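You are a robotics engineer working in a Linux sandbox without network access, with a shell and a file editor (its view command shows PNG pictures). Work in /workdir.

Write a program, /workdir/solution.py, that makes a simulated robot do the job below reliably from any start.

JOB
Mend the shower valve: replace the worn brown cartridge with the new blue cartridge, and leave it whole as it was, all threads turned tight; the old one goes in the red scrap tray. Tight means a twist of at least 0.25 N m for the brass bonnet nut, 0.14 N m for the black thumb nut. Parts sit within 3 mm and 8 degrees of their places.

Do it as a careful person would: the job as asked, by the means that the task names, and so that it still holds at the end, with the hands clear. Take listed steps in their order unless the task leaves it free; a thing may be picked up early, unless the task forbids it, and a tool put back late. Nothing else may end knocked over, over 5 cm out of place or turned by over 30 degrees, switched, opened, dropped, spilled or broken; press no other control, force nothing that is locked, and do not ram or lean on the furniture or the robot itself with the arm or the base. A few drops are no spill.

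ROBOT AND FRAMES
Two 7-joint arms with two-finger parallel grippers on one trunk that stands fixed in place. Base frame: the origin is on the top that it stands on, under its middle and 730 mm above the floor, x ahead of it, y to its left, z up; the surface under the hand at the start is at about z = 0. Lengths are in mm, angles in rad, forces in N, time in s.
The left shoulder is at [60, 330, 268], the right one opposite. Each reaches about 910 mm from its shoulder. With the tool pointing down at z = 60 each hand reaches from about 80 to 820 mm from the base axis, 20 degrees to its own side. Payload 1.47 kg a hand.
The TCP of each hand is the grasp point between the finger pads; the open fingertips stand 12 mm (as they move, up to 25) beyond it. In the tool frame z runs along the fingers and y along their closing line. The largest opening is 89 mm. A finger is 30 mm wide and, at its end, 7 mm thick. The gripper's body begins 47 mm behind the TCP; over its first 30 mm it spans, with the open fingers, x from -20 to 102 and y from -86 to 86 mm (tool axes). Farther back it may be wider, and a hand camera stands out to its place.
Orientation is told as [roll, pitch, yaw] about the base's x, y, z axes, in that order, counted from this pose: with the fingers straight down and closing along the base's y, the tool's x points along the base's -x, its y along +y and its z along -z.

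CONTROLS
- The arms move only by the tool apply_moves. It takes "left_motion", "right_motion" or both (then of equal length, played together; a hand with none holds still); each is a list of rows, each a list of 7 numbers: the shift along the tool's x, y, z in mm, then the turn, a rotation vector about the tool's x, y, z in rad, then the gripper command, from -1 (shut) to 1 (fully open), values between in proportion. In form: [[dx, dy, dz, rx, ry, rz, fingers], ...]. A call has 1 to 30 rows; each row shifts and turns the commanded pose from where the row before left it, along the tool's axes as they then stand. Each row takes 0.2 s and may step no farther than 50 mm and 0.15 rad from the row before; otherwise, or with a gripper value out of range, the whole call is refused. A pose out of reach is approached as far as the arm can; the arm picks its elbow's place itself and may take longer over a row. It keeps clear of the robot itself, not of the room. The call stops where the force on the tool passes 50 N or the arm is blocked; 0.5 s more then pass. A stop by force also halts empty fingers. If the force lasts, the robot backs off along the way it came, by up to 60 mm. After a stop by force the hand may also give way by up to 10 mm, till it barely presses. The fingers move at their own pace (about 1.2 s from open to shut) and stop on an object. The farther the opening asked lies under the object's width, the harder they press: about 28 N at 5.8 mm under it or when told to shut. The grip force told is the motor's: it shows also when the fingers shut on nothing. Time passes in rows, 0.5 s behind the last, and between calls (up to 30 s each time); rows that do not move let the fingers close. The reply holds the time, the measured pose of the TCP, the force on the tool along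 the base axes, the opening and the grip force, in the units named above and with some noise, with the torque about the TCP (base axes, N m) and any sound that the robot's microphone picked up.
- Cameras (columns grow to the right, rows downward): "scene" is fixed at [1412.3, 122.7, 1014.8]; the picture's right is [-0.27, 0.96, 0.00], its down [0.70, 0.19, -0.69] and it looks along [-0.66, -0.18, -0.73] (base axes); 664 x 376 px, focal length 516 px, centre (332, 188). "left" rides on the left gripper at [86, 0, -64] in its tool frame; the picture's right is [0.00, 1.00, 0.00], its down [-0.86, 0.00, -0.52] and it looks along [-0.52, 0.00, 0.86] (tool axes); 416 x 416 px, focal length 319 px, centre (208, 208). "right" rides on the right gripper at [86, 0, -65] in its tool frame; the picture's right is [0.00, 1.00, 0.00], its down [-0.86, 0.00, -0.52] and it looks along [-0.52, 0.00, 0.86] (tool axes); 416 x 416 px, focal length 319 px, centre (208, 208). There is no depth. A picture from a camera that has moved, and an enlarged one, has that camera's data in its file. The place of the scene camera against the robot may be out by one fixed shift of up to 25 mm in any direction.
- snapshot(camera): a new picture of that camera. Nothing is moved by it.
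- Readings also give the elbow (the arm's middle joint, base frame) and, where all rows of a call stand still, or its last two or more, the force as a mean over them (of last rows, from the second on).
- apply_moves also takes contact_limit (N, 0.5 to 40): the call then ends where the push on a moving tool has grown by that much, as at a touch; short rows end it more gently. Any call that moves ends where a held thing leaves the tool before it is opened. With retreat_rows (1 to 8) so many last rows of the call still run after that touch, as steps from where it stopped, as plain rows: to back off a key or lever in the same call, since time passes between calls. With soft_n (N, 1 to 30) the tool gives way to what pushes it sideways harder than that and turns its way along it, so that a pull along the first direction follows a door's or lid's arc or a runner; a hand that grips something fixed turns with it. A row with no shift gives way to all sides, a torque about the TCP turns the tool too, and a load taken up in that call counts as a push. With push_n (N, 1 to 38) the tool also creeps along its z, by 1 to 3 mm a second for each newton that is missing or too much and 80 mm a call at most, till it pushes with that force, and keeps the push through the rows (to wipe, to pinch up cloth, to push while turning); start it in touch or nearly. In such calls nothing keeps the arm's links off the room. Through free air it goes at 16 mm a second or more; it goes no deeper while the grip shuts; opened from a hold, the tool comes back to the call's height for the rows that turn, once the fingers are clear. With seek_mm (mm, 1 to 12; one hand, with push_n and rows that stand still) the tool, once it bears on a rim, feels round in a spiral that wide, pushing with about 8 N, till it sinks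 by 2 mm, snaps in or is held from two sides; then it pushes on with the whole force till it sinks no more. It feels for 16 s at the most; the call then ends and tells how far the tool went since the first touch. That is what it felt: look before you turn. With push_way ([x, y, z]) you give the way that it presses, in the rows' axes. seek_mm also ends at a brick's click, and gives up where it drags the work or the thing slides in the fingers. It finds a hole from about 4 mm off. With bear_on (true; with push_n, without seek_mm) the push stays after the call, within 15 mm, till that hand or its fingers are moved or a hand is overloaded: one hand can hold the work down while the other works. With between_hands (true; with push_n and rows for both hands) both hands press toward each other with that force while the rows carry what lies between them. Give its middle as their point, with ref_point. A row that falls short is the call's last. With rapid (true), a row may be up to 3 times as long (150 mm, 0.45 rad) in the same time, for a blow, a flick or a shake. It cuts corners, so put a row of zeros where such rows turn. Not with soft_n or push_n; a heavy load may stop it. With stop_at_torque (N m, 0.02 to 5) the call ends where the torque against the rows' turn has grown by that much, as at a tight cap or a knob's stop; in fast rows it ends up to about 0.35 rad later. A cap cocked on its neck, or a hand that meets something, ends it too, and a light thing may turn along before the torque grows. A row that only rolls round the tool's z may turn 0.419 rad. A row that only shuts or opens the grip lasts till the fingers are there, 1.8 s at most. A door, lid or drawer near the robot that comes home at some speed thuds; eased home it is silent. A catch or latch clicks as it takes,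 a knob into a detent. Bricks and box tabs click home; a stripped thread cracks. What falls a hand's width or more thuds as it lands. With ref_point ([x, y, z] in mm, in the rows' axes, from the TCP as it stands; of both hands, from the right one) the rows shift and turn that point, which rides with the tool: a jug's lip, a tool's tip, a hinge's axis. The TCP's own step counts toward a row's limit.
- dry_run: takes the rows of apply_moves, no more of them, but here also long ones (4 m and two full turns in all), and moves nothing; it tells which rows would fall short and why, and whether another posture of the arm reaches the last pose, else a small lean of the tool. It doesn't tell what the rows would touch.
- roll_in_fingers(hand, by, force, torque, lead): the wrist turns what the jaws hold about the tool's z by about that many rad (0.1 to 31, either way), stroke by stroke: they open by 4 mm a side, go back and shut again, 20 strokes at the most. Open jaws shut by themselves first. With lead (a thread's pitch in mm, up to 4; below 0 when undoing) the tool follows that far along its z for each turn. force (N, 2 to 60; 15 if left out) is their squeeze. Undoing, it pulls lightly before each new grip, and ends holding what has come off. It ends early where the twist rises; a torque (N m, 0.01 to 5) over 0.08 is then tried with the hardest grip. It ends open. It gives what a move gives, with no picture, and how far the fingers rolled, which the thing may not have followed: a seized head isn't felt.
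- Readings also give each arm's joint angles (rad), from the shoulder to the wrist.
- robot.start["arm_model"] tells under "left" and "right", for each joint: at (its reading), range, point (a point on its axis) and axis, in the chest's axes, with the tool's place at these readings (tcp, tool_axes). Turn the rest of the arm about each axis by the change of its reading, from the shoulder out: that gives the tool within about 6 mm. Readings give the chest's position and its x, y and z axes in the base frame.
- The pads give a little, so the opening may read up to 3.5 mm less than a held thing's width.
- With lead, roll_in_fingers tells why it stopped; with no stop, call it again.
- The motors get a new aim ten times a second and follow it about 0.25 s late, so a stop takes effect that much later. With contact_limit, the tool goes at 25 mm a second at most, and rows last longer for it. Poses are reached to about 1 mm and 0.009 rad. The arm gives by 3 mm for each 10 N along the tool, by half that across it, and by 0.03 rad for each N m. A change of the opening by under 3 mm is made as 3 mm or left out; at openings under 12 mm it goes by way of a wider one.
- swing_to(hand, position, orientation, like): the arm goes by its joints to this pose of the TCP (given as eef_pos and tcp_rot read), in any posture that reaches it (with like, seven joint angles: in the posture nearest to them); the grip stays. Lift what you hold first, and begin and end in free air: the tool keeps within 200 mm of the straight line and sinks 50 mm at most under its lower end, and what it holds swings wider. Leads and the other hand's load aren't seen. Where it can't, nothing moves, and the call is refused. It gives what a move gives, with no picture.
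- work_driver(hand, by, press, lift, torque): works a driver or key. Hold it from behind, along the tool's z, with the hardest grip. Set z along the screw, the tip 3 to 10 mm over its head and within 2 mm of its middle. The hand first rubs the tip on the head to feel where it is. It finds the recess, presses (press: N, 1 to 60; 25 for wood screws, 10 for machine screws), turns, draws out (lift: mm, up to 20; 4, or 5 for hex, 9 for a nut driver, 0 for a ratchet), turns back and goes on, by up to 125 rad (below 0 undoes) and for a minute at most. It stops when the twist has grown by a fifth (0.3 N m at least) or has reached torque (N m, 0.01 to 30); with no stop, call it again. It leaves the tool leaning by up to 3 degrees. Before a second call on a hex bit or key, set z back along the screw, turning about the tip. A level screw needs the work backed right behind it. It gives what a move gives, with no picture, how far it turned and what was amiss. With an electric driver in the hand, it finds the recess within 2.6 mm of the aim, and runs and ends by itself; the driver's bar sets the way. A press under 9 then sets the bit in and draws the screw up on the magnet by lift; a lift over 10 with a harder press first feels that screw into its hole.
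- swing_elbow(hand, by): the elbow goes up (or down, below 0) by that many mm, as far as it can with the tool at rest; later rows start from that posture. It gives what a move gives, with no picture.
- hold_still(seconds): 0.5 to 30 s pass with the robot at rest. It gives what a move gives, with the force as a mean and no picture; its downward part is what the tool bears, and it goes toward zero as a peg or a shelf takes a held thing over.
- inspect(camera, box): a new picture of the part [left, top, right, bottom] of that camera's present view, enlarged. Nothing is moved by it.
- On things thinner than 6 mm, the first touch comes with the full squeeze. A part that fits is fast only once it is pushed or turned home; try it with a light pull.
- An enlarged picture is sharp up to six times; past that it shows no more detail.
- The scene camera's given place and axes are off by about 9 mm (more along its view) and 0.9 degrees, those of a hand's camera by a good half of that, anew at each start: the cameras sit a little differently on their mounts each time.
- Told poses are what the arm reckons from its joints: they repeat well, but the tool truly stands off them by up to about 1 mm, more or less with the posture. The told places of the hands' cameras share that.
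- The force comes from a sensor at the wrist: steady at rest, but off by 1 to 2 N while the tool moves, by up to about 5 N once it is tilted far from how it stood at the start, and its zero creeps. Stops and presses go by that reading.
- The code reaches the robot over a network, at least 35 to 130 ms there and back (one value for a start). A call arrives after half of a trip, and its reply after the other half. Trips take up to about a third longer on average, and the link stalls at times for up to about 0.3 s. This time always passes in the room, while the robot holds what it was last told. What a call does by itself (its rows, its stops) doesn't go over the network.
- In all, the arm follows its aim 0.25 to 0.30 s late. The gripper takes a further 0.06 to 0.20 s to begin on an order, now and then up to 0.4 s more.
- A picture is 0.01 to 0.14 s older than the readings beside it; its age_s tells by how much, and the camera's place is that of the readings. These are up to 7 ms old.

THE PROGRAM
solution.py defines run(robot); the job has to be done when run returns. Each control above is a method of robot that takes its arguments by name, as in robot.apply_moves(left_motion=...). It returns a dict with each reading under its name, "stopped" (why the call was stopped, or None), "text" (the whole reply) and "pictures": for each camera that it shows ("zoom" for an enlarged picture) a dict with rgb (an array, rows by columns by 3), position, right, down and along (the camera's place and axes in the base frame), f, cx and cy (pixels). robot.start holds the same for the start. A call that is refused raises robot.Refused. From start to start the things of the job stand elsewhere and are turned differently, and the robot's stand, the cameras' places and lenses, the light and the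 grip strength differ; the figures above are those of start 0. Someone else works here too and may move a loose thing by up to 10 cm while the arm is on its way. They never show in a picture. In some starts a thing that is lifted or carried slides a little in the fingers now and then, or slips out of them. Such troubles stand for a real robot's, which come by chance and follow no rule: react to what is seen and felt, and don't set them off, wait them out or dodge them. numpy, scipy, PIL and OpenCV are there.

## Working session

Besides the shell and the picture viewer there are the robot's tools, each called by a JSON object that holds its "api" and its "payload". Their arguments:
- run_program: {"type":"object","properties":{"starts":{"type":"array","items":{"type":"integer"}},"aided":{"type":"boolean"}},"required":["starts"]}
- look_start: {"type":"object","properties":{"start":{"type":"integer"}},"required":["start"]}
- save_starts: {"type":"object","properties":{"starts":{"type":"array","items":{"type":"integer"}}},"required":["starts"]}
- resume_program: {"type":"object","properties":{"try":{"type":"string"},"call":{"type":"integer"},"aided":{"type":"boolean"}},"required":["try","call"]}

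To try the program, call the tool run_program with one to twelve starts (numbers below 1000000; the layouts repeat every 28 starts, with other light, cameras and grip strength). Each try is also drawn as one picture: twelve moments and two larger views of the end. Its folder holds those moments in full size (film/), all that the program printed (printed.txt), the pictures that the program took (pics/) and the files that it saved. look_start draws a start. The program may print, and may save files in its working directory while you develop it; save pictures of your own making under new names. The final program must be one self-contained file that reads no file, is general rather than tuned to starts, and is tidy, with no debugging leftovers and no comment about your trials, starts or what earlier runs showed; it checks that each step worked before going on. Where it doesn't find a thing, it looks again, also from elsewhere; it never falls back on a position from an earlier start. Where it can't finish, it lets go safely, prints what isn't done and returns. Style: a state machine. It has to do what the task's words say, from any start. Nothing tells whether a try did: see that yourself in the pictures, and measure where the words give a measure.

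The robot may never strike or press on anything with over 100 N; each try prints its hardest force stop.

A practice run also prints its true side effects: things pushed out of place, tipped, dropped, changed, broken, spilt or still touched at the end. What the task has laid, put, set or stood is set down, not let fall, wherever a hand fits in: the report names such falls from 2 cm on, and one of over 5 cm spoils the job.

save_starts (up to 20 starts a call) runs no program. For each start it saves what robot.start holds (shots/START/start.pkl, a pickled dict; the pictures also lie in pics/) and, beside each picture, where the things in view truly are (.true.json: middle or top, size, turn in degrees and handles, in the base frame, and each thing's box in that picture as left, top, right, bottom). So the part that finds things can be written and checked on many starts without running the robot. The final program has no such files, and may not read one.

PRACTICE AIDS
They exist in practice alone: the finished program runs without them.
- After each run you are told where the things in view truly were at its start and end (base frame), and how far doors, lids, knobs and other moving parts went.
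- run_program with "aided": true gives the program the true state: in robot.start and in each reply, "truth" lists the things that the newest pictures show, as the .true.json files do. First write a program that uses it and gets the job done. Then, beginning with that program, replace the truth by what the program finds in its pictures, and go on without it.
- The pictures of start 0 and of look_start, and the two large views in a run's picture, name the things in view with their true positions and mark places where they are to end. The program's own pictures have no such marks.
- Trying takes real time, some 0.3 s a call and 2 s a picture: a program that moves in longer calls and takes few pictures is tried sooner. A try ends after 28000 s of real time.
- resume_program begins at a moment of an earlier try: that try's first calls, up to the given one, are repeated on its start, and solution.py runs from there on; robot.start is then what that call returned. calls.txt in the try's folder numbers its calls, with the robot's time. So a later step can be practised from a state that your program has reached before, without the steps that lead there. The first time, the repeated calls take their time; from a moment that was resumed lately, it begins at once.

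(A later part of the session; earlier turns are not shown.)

```bash
cd /workdir; ls; ls runs; cat src/*.py
```

```text
out
pics
runs
shots
solution.py
src
start0
tools
003_start5
004_start5
005_start5
006_start5
007_start5
008_start5
009_start5
010_start5
011_start5
012_start5
013_start0
013_start13
013_start3
013_start6
014_start5
015_start5
016_start5
017_start5
018_start19
018_start22
018_start4
018_start5
018_start8
019_start5
import cv2
import numpy as np
from scipy.optimize import least_squares
from scipy.spatial.transform import Rotation

# ---------------------------------------------------------------- geometry

X, Y, Z = np.eye(3)
DOWN = np.diag([-1.0, 1.0, -1.0])       # tool axes at roll = pitch = yaw = 0


def vec(*values):
    return np.array(values, float)


def unit(v):
    return v / (np.linalg.norm(v, axis=-1, keepdims=True) + 1e-12)


def norm(v):
    return float(np.linalg.norm(v))


def rot(axis_angle):
    return Rotation.from_rotvec(axis_angle).as_matrix()


def rotvec(R):
    return Rotation.from_matrix(R).as_rotvec()


def wrap(angle):
    return (angle + np.pi) % (2 * np.pi) - np.pi


def bearing(v):
    return float(np.arctan2(v[1], v[0]))


def heading(angle):
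    return vec(np.cos(angle), np.sin(angle), 0)


def flat(v):
    return vec(v[0], v[1], 0)


def angle_between(a, b):
    return float(np.arctan2(norm(np.cross(a, b)), np.dot(a, b)))


def swing(a, b):
    """The least rotation that takes direction a to direction b."""
    axis = np.cross(a, b)
    if norm(axis) < 1e-9:
        axis = np.cross(a, X if abs(a[0]) < 0.9 else Y)
    return rot(unit(axis) * angle_between(a, b))


def upright(camera_side):
    """Tool axes with the fingers straight down and the camera toward that bearing."""
    return rot(Z * (camera_side + np.pi)) @ DOWN


class Pose:
    """A place and three axes. Calling it maps its own points to the outer frame."""

    def __init__(self, p, R=None):
        self.p = np.array(p, float)
        self.R = np.eye(3) if R is None else np.array(R, float)

    def __call__(self, points):
        return np.asarray(points, float) @ self.R.T + self.p

    def __mul__(self, other):
        return Pose(self(other.p), self.R @ other.R)

    def local(self, points):
        return (np.asarray(points, float) - self.p) @ self.R

    def inverse(self):
        return Pose(-self.p @ self.R, self.R.T)

    def shifted(self, shift):
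        return Pose(self.p + shift, self.R)

    def nudged(self, twist):
        """Shifted by twist[:3] and turned about its own place by twist[3:]."""
        return Pose(self.p + twist[:3], rot(twist[3:]) @ self.R)

    def turned(self, R, about):
        return Pose(about + R @ (self.p - about), R @ self.R)

    @property
    def axis(self):
        return self.R[:, 2]

    @property
    def tilt(self):
        return angle_between(self.axis, Z)


# ---------------------------------------------------------------- shapes

class Shape:
    """A rigid thing as the camera sees it: round walls, boxes, rims and straight edges.

    walls: (x, y, low z, high z, low radius, high radius, bore radius)
    boxes: (low corner, high corner); they only hide what lies behind them
    rims:  (x, y, z, radius)
    lines: (one end, other end)
    """

    def __init__(self, walls=(), boxes=(), rims=(), lines=()):
        self.walls, self.boxes = list(walls), [(vec(*a), vec(*b)) for a, b in boxes]
        self.rims, self.lines = list(rims), [(vec(*a), vec(*b)) for a, b in lines]

    def __add__(self, other):
        return Shape(self.walls + other.walls, self.boxes + other.boxes,
                     self.rims + other.rims, self.lines + other.lines)

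    def at(self, x, y, z):
        d = vec(x, y, z)
        return Shape([(w[0] + x, w[1] + y, w[2] + z, w[3] + z, *w[4:]) for w in self.walls],
                     [(a + d, b + d) for a, b in self.boxes],
                     [(r[0] + x, r[1] + y, r[2] + z, r[3]) for r in self.rims],
                     [(a + d, b + d) for a, b in self.lines])

    def contains(self, points, grown=0.0):
        x, y, z = np.moveaxis(points, -1, 0)
        inside = np.zeros(x.shape, bool)
        for cx, cy, z0, z1, r0, r1, bore in self.walls:
            r = np.hypot(x - cx, y - cy)
            outer = r0 + (r1 - r0) * np.clip((z - z0) / (z1 - z0), 0, 1)
            inside |= ((z > z0 - grown) & (z < z1 + grown) & (r < outer + grown)
                       & (r > bore - grown if bore else True))
        for low, high in self.boxes:
            inside |= ((points > low - grown) & (points < high + grown)).all(-1)
        return inside

    def hides(self, points, eye, grown=0.0):
        """Which points cannot be seen from the eye because this shape is in the way."""
        steps = np.r_[0.6:6:0.6, 6:40:1.5, 40:130:4.0][:, None]
        rays = points[:, None] + steps * unit(eye - points)[:, None]
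        return self.contains(rays, grown).any(1)

    def outline(self, eye, spacing):
        """Points on the edges that the eye sees, and the edges' directions there."""
        points, ways, lines = [], [], list(self.lines)
        for x, y, z, r in self.rims:
            a = np.linspace(0, 2 * np.pi, max(12, int(2 * np.pi * r / spacing)), endpoint=False)
            points.append(np.c_[x + r * np.cos(a), y + r * np.sin(a), z + 0 * a])
            ways.append(np.c_[-np.sin(a), np.cos(a), 0 * a])
        for x, y, z0, z1, r0, r1, _ in self.walls:
            to_eye = eye - (x, y, z0)
            cosine = (r0 + (r1 - r0) / (z1 - z0) * to_eye[2]) / (norm(to_eye[:2]) + 1e-9)
            for side in (-1, 1) if abs(cosine) < 1 else ():
                out = heading(bearing(to_eye) + side * np.arccos(cosine))
                lines.append((vec(x, y, z0) + r0 * out, vec(x, y, z1) + r1 * out))
        for a, b in lines:
            count = max(1, int(norm(b - a) / spacing))
            points.append(a + np.outer((np.arange(count) + 0.5) / count, b - a))
            ways.append(np.tile(unit(b - a), (count, 1)))
        points, ways = np.vstack(points), np.vstack(ways)
        seen = ~self.hides(points, eye, -0.15)
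        return points[seen], ways[seen]


def turned_part(*walls, rims=()):
    """A round part from its walls (low z, high z, low radius, high radius, bore radius)."""
    edges = {(z, r) for z0, z1, r0, r1, _ in walls for z, r in ((z0, r0), (z1, r1))}
    return Shape([(0, 0, *w) for w in walls], rims=[(0, 0, *e) for e in sorted(edges | set(rims))])


def rectangle(half_x, half_y, z):
    corners = [(half_x * a, half_y * b, z) for a, b in ((1, 1), (-1, 1), (-1, -1), (1, -1))]
    return list(zip(corners, corners[1:] + corners[:1]))


def finger_reach(gap):
    """How far the fingertips stand beyond the TCP at this opening."""
    return float(np.interp(gap, [0, 10, 25, 35, 50, 70, 89], [24.8, 25.4, 25.3, 24.9, 23.3, 18.8, 12.5]))


def finger_shape(gap):
    """The fingers and their links in the tool frame."""
    tip, boxes = finger_reach(gap), []
    for side in (-1, 1):
        for half, y0, y1, z0, z1 in ((15, 0, 7, -38, 0), (10, 6, 12, -38, -7), (15, 4, 21, -52, -33),
                                     (15, 6, 36, -75, -46)):
            y = sorted((side * (gap / 2 + y0), side * (gap / 2 + y1)))
            boxes.append(((-half, y[0], tip + z0), (half, y[1], tip + z1)))
    return Shape(boxes=boxes)


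# ---------------------------------------------------------------- pictures

class View:
    """One picture with its camera. `mount` is how the camera truly sits against its told pose."""

    def __init__(self, picture, mount=None, tool=None, gap=None):
        self.rgb = np.asarray(picture["rgb"])
        axes = np.array([picture[k] for k in ("right", "down", "along")], float).T
        self.told = Pose(picture["position"], rot(rotvec(axes)))
        self.f, self.centre = picture["f"], vec(picture["cx"], picture["cy"]) - 0.5
        self.tool, self.gap = tool, gap
        self.tones = cv2.GaussianBlur(np.sqrt(self.rgb.astype(np.float32) + 4) * 16, (0, 0), 0.8)
        self.set_mount(mount or Pose((0, 0, 0)))

    def set_mount(self, mount):
        self.camera = self.told * mount

    def pixel(self, points, camera=None):
        q = (camera or self.camera).local(points)
        return self.centre + self.f * q[..., :2] / np.maximum(q[..., 2:], 1.0)

    def ray(self, pixels):
        q = (np.asarray(pixels, float) - self.centre) / self.f
        return np.concatenate([q, np.ones_like(q[..., :1])], -1) @ self.camera.R.T

    def at_height(self, pixels, z):
        ray = self.ray(pixels)
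        return self.camera.p + ray * (z - self.camera.p[2]) / np.minimum(ray[..., 2:], -1e-3)

    def scale(self, point):
        """Pixels per mm at that point."""
        return self.f / max(self.camera.local(point)[2], 1.0)

    def within(self, pixels, margin=1):
        height, width = self.rgb.shape[:2]
        return ((pixels >= margin) & (pixels <= (width - 1 - margin, height - 1 - margin))).all(-1)

    def shows(self, points, margin=1):
        """Which points are in the picture and not behind the fingers."""
        points = np.atleast_2d(points)
        seen = self.within(self.pixel(points), margin)
        if self.tool is not None:
            eye, points = self.tool.local(self.camera.p), self.tool.local(points)
            reach = np.linalg.norm(points - eye, axis=1, keepdims=True)
            near = eye + (points - eye) * np.minimum(1, 150 / reach)
            seen &= ~finger_shape(self.gap).hides(near, eye, 0.8)
        return seen

    @staticmethod
    def sample(image, pixels):
        grid = np.ascontiguousarray(pixels.reshape(-1, 2), np.float32)
        grid = np.vstack([grid, np.zeros((-len(grid) % 256, 2), np.float32)]).reshape(-1, 256, 2)
        values = cv2.remap(image, grid, None, cv2.INTER_LINEAR, borderMode=cv2.BORDER_REPLICATE)
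        values = values.reshape(grid.size // 2, -1)[:pixels.size // 2]
        return values.reshape(pixels.shape[:-1] + image.shape[2:])

    def edges_of(self, shape, pose, spacing=4.0):
        """The shape's edge points in sight (own frame), their pixels and the edges' normals."""
        points, ways = shape.outline(pose.local(self.camera.p), spacing / self.scale(pose.p))
        seen = self.shows(pose(points), 2)
        points, ways = points[seen], ways[seen]
        pixels = self.pixel(pose(points))
        along = unit(self.pixel(pose(points + 0.1 * ways)) - pixels)
        return points, pixels, along[:, ::-1] * (1, -1)

    def match(self, shape, pose, window):
        """Looks for each edge point within `window` pixels across its edge.

        Gives the points, the normals, where along the normal the edge was found, and how
        clear it is (0 to 1).
        """
        points, pixels, normals = self.edges_of(shape, pose)
        if not len(points):
            return points, normals, np.zeros(0), np.zeros(0)
        offsets = np.arange(-window - 1.5, window + 1.6, 0.5)
        across = pixels[:, None] + offsets[:, None] * normals[:, None]
        along = normals[:, None, ::-1] * (1, -1)
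        profile = sum(self.sample(self.tones, across + k * along) for k in (-1, 0, 1)) / 3
        slope = np.sqrt(((profile[:, 2:] - profile[:, :-2]) ** 2).mean(-1))
        left, middle, right = slope[:, :-2], slope[:, 1:-1], slope[:, 2:]
        offsets = offsets[2:-2]
        merit = np.sqrt(middle) * ((middle >= left) & (middle >= right)) / (1 + (offsets / window) ** 2)
        row, best = np.arange(len(points)), merit.argmax(1)
        a, b, c = left[row, best], middle[row, best], right[row, best]
        found = offsets[best] + 0.25 * np.clip((a - c) / np.minimum(a - 2 * b + c, -1e-6), -1, 1)
        clear = np.where(merit[row, best] > 0, b ** 2 / (b ** 2 + 9), 0)
        return points, normals, (normals * pixels).sum(1) + found, clear


SLIDE = np.eye(6)[:2]                   # ways in which a fit may move a shape
SLIDE_AND_TURN = np.eye(6)[[0, 1, 5]]
SHIFT = np.eye(6)[:3]
ANY_WAY = np.eye(6)


def edge_misses(view, edges, pose, camera=None):
    points, normals, found, clear = edges
    return clear * ((normals * view.pixel(pose(points), camera)).sum(1) - found)


def agreement(shape, pose, views):
    """The share of the shape's edges that the pictures show where the pose puts them."""
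    good, count = 0.0, 0
    for view in views:
        points, normals, found, clear = view.match(shape, pose, 3)
        miss = (normals * view.pixel(pose(points))).sum(1) - found
        good += (clear / (1 + (miss / 1.2) ** 4)).sum()
        count += len(points)
    return good / max(count, 20)


def fit(shape, pose, views, ways=SLIDE, windows=(6, 3, 2)):
    """Moves the pose in the given ways till the shape's edges lie on those in the pictures."""
    steps = np.where(np.abs(ways[:, 3:]).sum(1) > 0, 0.03, 1.0)
    for window in windows:
        edges = [view.match(shape, pose, window) for view in views]

        def misses(x):
            moved = pose.nudged((x * steps) @ ways)
            return np.concatenate([edge_misses(v, e, moved) for v, e in zip(views, edges)] + [0.3 * x])

        x = least_squares(misses, np.zeros(len(ways)), loss="cauchy", f_scale=0.25 * window,
                          max_nfev=12).x
        pose = pose.nudged((x * steps) @ ways)
    return pose


def fit_mount(shape, pose, views, mount, windows):
    """Fits the shape's place on its level and the camera's true seat to several pictures."""
    steps = vec(1, 1, 0.01, 1, 1, 1, 0.005, 0.005, 0.005)
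    for window in windows:
        edges = [view.match(shape, pose, window) for view in views]

        def unpack(x):
            x = x * steps
            return pose.nudged(x[:3] @ SLIDE_AND_TURN), mount.nudged(x[3:])

        def misses(x):
            moved, seat = unpack(x)
            return np.concatenate([edge_misses(v, e, moved, v.told * seat)
                                   for v, e in zip(views, edges)] + [0.1 * x])

        pose, mount = unpack(least_squares(misses, np.zeros(9), loss="cauchy", f_scale=0.25 * window,
                                           max_nfev=15).x)
        for view in views:
            view.set_mount(mount)
    return pose, mount
```

```bash
cd /workdir; cat tools/lib.py; cat tools/mk.sh; cat tools/dev.py; cat tools/t2.py; cat tools/mont.py
```

```text
import numpy as np, cv2, pickle, json
from scipy.spatial.transform import Rotation as Rot
np.set_printoptions(precision=2,suppress=True,linewidth=200)
R0=np.diag([-1.,1.,-1.])
def Rof(rpy): return Rot.from_euler('xyz',rpy).as_matrix()@R0
def rpyof(R): return Rot.from_matrix(R@R0).as_euler('xyz')
def Rz(a): return Rot.from_euler('z',a).as_matrix()
def Rdown(yaw): return Rz(yaw)@R0
def g_of(gap): return float(np.clip(gap/89*2-1,-1,1))
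class Bot:
    def __init__(s,robot):
        s.r=robot; s.last=robot.start; s.g={h:g_of(robot.start[h+'_finger_gap']) if robot.start[h+'_finger_force']<5 else -1 for h in('left','right')}; s.n=0; s.tr=robot.start.get('truth',[]); s.cmd={}
    def pose(s,h): return np.array(s.last[h+'_eef_pos'],float),Rof(s.last[h+'_tcp_rot'])
    def show(s,h,tag=''):
        l=s.last
        ex=[x for x in l['text'].split('\n') if not x.startswith(('left_','right_','chest','t:')) and 'joints allow' not in x]
        print(tag,'t',l['t'],l[h+'_eef_pos'],l[h+'_tcp_rot'],'F',l[h+'_wrist_force'],'M',l[h+'_moment'],'gap',l[h+'_finger_gap'],l[h+'_finger_force'],'j7',l[h+'_joint angles'][6],[e[:110] for e in ex])
    def rows(s,h,p,R,step=40,astep=0.14,g=None):
        p0,Rc=s.cmd.get(h) or s.pose(h)
        if p is None:p=p0
        if R is None:R=Rc
        rv=Rot.from_matrix(Rc.T@R).as_rotvec()
        n=int(max(1,np.ceil(np.linalg.norm(p-p0)/step),np.ceil(np.linalg.norm(rv)/astep)))
        out=[];d=(np.array(p)-p0)/n
        for i in range(n):
            out.append([*map(float,Rc.T@d),*map(float,rv/n),s.g[h]]);Rc=Rc@Rot.from_rotvec(rv/n).as_matrix()
        return out
    def do(s,h,rows,tag='',**k):
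        p,R=s.cmd.get(h) or s.pose(h)
        for r in rows: p=p+R@r[:3]; R=R@Rot.from_rotvec(r[3:6]).as_matrix()
        s.cmd[h]=(p,R)
        for i in range(0,len(rows),30):
            s.last=s.r.apply_moves(**{h+'_motion':rows[i:i+30]},**k)
            if s.last['stopped']:break
        if s.last['stopped'] or 'out of reach' in s.last['text'] or any(x in k for x in('push_n','soft_n')): s.cmd[h]=None
        if s.cmd[h] and np.linalg.norm(s.last[h+'_wrist_force'])<2.5 and np.linalg.norm(s.cmd[h][0]-s.pose(h)[0])>1.3: s.cmd[h]=None
        s.show(h,tag); return s.last
    def go(s,h,p=None,R=None,step=40,astep=.14,gap=None,tag='go',**k):
        if gap is not None:s.g[h]=g_of(gap)
        return s.do(h,s.rows(h,p,R,step,astep),tag,**k)
    def rel(s,h,d,**k): return s.go(h,(s.cmd.get(h) or s.pose(h))[0]+np.array(d,float),**k)
    def grip(s,h,gap):
        s.g[h]=g_of(gap); return s.do(h,[[0,0,0,0,0,0,s.g[h]]],'grip')
    def call(s,name,h,**k):
        s.last=getattr(s.r,name)(hand=h,**k); s.cmd[h]=None; s.g[h]=-1 if s.last[h+'_finger_force']>5 else g_of(s.last[h+'_finger_gap']); s.show(h,name); return s.last
    def still(s,h,t=0.5):
        s.last=s.r.hold_still(seconds=t); s.show(h,'still')
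    def save(s,p,name,rep=None):
        if rep: s.tr=rep.get('truth',[])
        cv2.imwrite(name+'.png',p['rgb'][:,:,::-1]); q=dict(p); 
        q['state']={k:v for k,v in s.last.items() if k!='pictures'}; q['truth']=s.tr
        pickle.dump(q,open(name+'.pkl','wb')); return p
    def snap(s,c,name):
        r=s.r.snapshot(camera=c); return s.save(r['pictures'][c],name,r)
    def zoom(s,c,box,name):
        r=s.r.inspect(camera=c,box=[int(b) for b in box]); return s.save(r['pictures']['zoom'],name,r)
    def scene(s):
        if not hasattr(s,'sc'): s.sc=s.r.start.get('pictures',{}).get('scene') or s.r.snapshot(camera='scene')['pictures']['scene']
        return s.sc
    def campic(s,h):
        p,R=s.pose(h)
        return dict(position=p+R@[86,0,-64.5],right=R@[0,1,0],down=R@[-.856,0,-.517],along=R@[-.517,0,.856],f=319,cx=208,cy=208)
    def zoomat(s,c,P,half,name):
        cam=s.campic(c) if c!='scene' else s.scene()
        u,v=proj(cam,P); d=np.dot(np.array(P)-cam['position'],cam['along']); r=half*cam['f']/d
        W,H=(416,416) if c!='scene' else (664,376)
        u=np.clip(u,r,W-r);v=np.clip(v,r,H-r)
        return s.zoom(c,[u-r,v-r,u+r,v+r],name)
    def truth(s,name=None):
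        for t in s.tr:
            if name is None or name in t['name']: print('   ',t['name'],t.get('centre'),t['yaw'],t.get('tilt'),t.get('foot_top_z'))
def proj(c,P):
    d=np.asarray(P,float)-c['position']; z=d@c['along']
    return np.stack([c['cx']+c['f']*(d@c['right'])/z,c['cy']+c['f']*(d@c['down'])/z],-1)
def ray(c,uv):
    uv=np.asarray(uv,float)
    return np.asarray(c['along'])+((uv[...,0:1]-c['cx'])*c['right']+(uv[...,1:2]-c['cy'])*c['down'])/c['f']
def onz(c,uv,z):
    d=ray(c,uv); return c['position']+d*((z-c['position'][2])/d[...,2:3])
U=np.array([1,1,0])/2**.5; W=np.array([-1,1,0])/2**.5; Z=np.array([0,0,1.])
def turn_to(b,h,yaw_delta):
    n=int(np.ceil(abs(yaw_delta)/0.4))
    return b.do(h,[[0,0,0,0,0,-yaw_delta/n,b.g[h]]]*n,'turn')

def yaw_to(b,h,yaw):
    # nearest-to-mid-range way
    p,R=b.cmd.get(h) or b.pose(h); d=(yaw-rpyof(R)[2]+np.pi)%(2*np.pi)-np.pi
    j=b.last[h+'_joint angles'][6]; sg=-1 if h=='right' else 1
    d=min((d,d-2*np.pi,d+2*np.pi),key=lambda x:abs(j+sg*x))
    if abs(d)>.01: turn_to(b,h,d)
def tp(b,name,cam='right',i=0):
    b.tr=b.r.snapshot(camera=cam)['truth']
    L=[t for t in b.tr if t['name']==name or (name in t['name'] and name!='shower valve')]
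    print('  T',[(t['name'][:14],t['centre'],t['yaw'],t['tilt']) for t in L])
    return np.array(L[i]['centre'])*[1,1,0] if L else None
def press(b,h,dz,fmax,zlim,k=0.25,quiet=False):
    sh=b.show; b.show=lambda *a:None; log=[]
    for i in range(80):
        F=np.array(b.last[h+'_wrist_force']); p=b.pose(h)[0]
        log.append(f'{p[2]:.1f}:{F[0]:.0f},{F[1]:.0f},{F[2]:.0f}')
        if -np.sign(dz)*F[2]>fmax or (p[2]-zlim)*dz>0: break
        L=F[:2]*k if np.linalg.norm(F[:2])>1 else F[:2]*0
        b.rel(h,[*L,dz],R=(b.cmd.get(h) or b.pose(h))[1])
    b.show=sh; print(' '.join(log)); b.show(h,'press')
def relax(b,h):
    for i in range(6):
        F=np.array(b.last[h+'_wrist_force'])
        if np.linalg.norm(F)<2.5:break
        c=b.cmd.get(h); 
        if i==0 and c: b.go(h,b.pose(h)[0],c[1],tag='relax')
        else: b.rel(h,F*[.2,.2,.4],tag='relax')
def twist(b,h,da,n,lim=9):
    sh=b.show; b.show=lambda *a:None; log=[]; y0=rpyof(b.pose(h)[1])[2]
    for i in range(n):
        b.do(h,[[0,0,0,0,0,da,-1]]+[[0,0,0,0,0,0,-1]]*3)
        M=b.last[h+'_moment'][2]; y=(y0-rpyof(b.pose(h)[1])[2]+np.pi)%(2*np.pi)-np.pi
        log.append(f'{y:.2f}:{M:.2f}'+('!'+b.last['text'].split('heard')[1][:12] if 'heard' in b.last['text'] else ''))
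        if abs(M)>lim:break
    b.show=sh; print('twist',' '.join(log))
#!/bin/bash
# usage: mk.sh < body
cat /workdir/tools/lib.py - > /workdir/solution.py
import glob,pickle,sys,time
_src=''.join(open(f).read() for f in sorted(glob.glob('/workdir/src/*.py')))
exec(compile(_src,'sol','exec'))
np.set_printoptions(precision=2,suppress=True,linewidth=200)
def load(f,mount=None,hand=True):
    q=pickle.load(open(f,'rb')); s=q['state']
    tool=Pose(s['right_eef_pos'],Rotation.from_euler('xyz',s['right_tcp_rot']).as_matrix()@DOWN) if hand else None
    v=View(q,mount,tool,s['right_finger_gap']); v.truth=q.get('truth'); v.name=f; return v
def draw(view,items,k=2,box=None):
    im=cv2.resize(view.rgb[:,:,::-1],None,fx=k,fy=k,interpolation=cv2.INTER_CUBIC)
    for sh,po in items:
        _,px,_=view.edges_of(sh,po)
        for u in px: cv2.circle(im,tuple(int(round(16*((x+.5)*k-.5))) for x in u),12,(0,255,0),-1,cv2.LINE_AA,4)
    return im
def crop(view,items,P,half,size=400):
    c=view.pixel(P); r=half*view.scale(P); k=size/(2*r)
    M=np.array([[k,0,size/2-k*c[0]],[0,k,size/2-k*c[1]]])
    im=cv2.warpAffine(np.ascontiguousarray(view.rgb[:,:,::-1]),M,(size,size),flags=cv2.INTER_CUBIC)
    for sh,po in items:
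        _,px,_=view.edges_of(sh,po,max(1.5,7/k))
        for u in px: cv2.circle(im,tuple(int(round(16*x)) for x in M@[*u,1]),14,(0,255,0),-1,cv2.LINE_AA,4)
    return im
def sheet(ims,cols,f='/workdir/out/b.png'):
    ims=list(ims)
    while len(ims)%cols: ims.append(np.zeros_like(ims[0]))
    cv2.imwrite(f,np.vstack([np.hstack(ims[i:i+cols]) for i in range(0,len(ims),cols)]))
from dev import *
M=pickle.load(open('/workdir/out/mounts.pkl','rb'))
PL=Shape(boxes=[((-80,-55,118),(80,55,121))],lines=rectangle(80,55,121))
NUT=turned_part((5,14,12.5,12.5,0))
KN=turned_part((1.5,27,22,22,0),(27,33,22,17,0),rims=[(33,8)])
A=PL+NUT.at(60,0,121)+NUT.at(-60,0,121)+KN.at(0,0,139)
VP={4:(381.8,35.4),5:(523.3,-106.1),8:(594,-106.1),19:(381.8,35.4),22:(523.3,-106.1)}
for s in VP:
    po=Pose(*M[s][:2]); m=Pose(*M[s][2:])
    vs=[load(f'/workdir/runs/018_start{s}/c{i}.pkl',m) for i in range(6)]
    E=[v.match(A,po,2) for v in vs]
    for mode in (0,1,2):
        st=vec(1,1,.01,1,1,1,.005,.005,.005,.005*(mode>0),.005*(mode>0),1*(mode>1))
        def mis(x):
            y=x*st; p=po.nudged(y[:3]@SLIDE_AND_TURN).shifted(Z*y[11]); mm=m.nudged(y[3:9]); T=rot([y[9],y[10],0])
            return np.concatenate([edge_misses(v,e,p,(v.told*mm).turned(T,v.tool.p)) for v,e in zip(vs,E)]+[.1*x])
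        r=least_squares(mis,np.zeros(12),loss='cauchy',f_scale=.5); y=r.x*st
        print(s,mode,round(r.cost,1),'off truth',po.p[:2]+y[:2]-VP[s],'mount',m.p+y[3:6],np.degrees(y[6:9]),'tilt',np.degrees(y[9:11]),'z',y[11].round(2))
import sys,cv2,numpy as np
# mont.py out cols size files...
out,cols,size=sys.argv[1],int(sys.argv[2]),int(sys.argv[3]);ims=[]
for f in sys.argv[4:]:
    im=cv2.imread(f)
    if im is None: print('missing',f);continue
    k=size/max(im.shape[:2]);im=cv2.resize(im,None,fx=k,fy=k,interpolation=cv2.INTER_CUBIC if k>1 else cv2.INTER_AREA)
    cv2.putText(im,'/'.join(f.split('/')[-2:])[:-4],(3,14),0,0.45,(0,255,255),1);ims.append(im)
H=max(i.shape[0] for i in ims);W=max(i.shape[1] for i in ims)
ims=[cv2.copyMakeBorder(i,0,H-i.shape[0],0,W-i.shape[1],0) for i in ims]
while len(ims)%cols:ims.append(np.zeros_like(ims[0]))
cv2.imwrite(out,np.vstack([np.hstack(ims[i:i+cols]) for i in range(0,len(ims),cols)]))
```

```bash
cd /workdir; ls runs/019_start5; cat solution.py | sed -n '/^def run/,$p'; R=runs/019_start5; python tools/mont.py out/a.png 4 416 $R/v0.png $R/v1.png $R/v2.png $R/knob0.png $R/knob1.png $R/nut0.png $R/nut1.png $R/bon0.png $R/bon1.png $R/plate0.png $R/plate1.png $R/old0.png $R/old1.png $R/new0.png $R/new1.png $R/tray0.png $R/tray1.png $R/snut.png $R/sknob.png $R/sbon.png
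```

```text
bon0.pkl
bon0.png
bon1.pkl
bon1.png
calls.txt
film
film.png
knob0.pkl
knob0.png
knob1.pkl
knob1.png
new0.pkl
new0.png
new1.pkl
new1.png
nut0.pkl
nut0.png
nut1.pkl
nut1.png
old0.pkl
old0.png
old1.pkl
old1.png
pics
plate0.pkl
plate0.png
plate1.pkl
plate1.png
printed.txt
sbon.pkl
sbon.png
sknob.pkl
sknob.png
snut.pkl
snut.png
solution.py
tray0.pkl
tray0.png
tray1.pkl
tray1.png
v0.pkl
v0.png
v1.pkl
v1.png
v2.pkl
v2.png
def run(robot):
    b=Bot(robot);h='right'; b.show=lambda *a:None
    V=np.array([518.3,-107.7,0])
    P=lambda u,v,z:V+u*U+v*W+z*Z
    R=Rdown(np.radians(135))
    b.go(h,P(0,0,250),R)
    b.go(h,P(0,-150,250),R); b.go(h,P(20,-190,110),R); b.go(h,P(20,-190,70),R,step=2,contact_limit=4); b.grip(h,89)
    b.go(h,P(20,-190,200),R)
    def views(name,Q,half,dz,yaws):
        b.go(h,np.r_[Q[:2],210],None)
        for i,y in enumerate(yaws):
            yaw_to(b,h,np.radians(y)); Rr=Rdown(np.radians(y)); b.go(h,Q+[0,0,dz],Rr)
            b.zoomat(h,Q,half,f'{name}{i}')
        b.go(h,np.r_[Q[:2],210],None)
    views('v',P(0,0,100),100,100,(135,225,-45)); 
    views('knob',np.array([396,-233,29.]),35,75,(135,-45))
    views('nut',np.array([504,-340,19.]),22,60,(135,-45))
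    views('bon',np.array([574,-270,25.]),40,100,(135,-45))
    views('plate',np.array([339,-346,20.]),95,130,(135,-45))
    views('old',np.array([667,-228,60.]),60,100,(135,-45))
    views('new',np.array([592,84,60.]),60,100,(135,225))
    views('tray',np.array([709,27,30.]),85,100,(135,225))
    for n,Q,r in (('snut',[504,-340,19],20),('sknob',[396,-233,29],30),('sbon',[574,-270,25],30)): b.zoomat('scene',Q,r,n)
```

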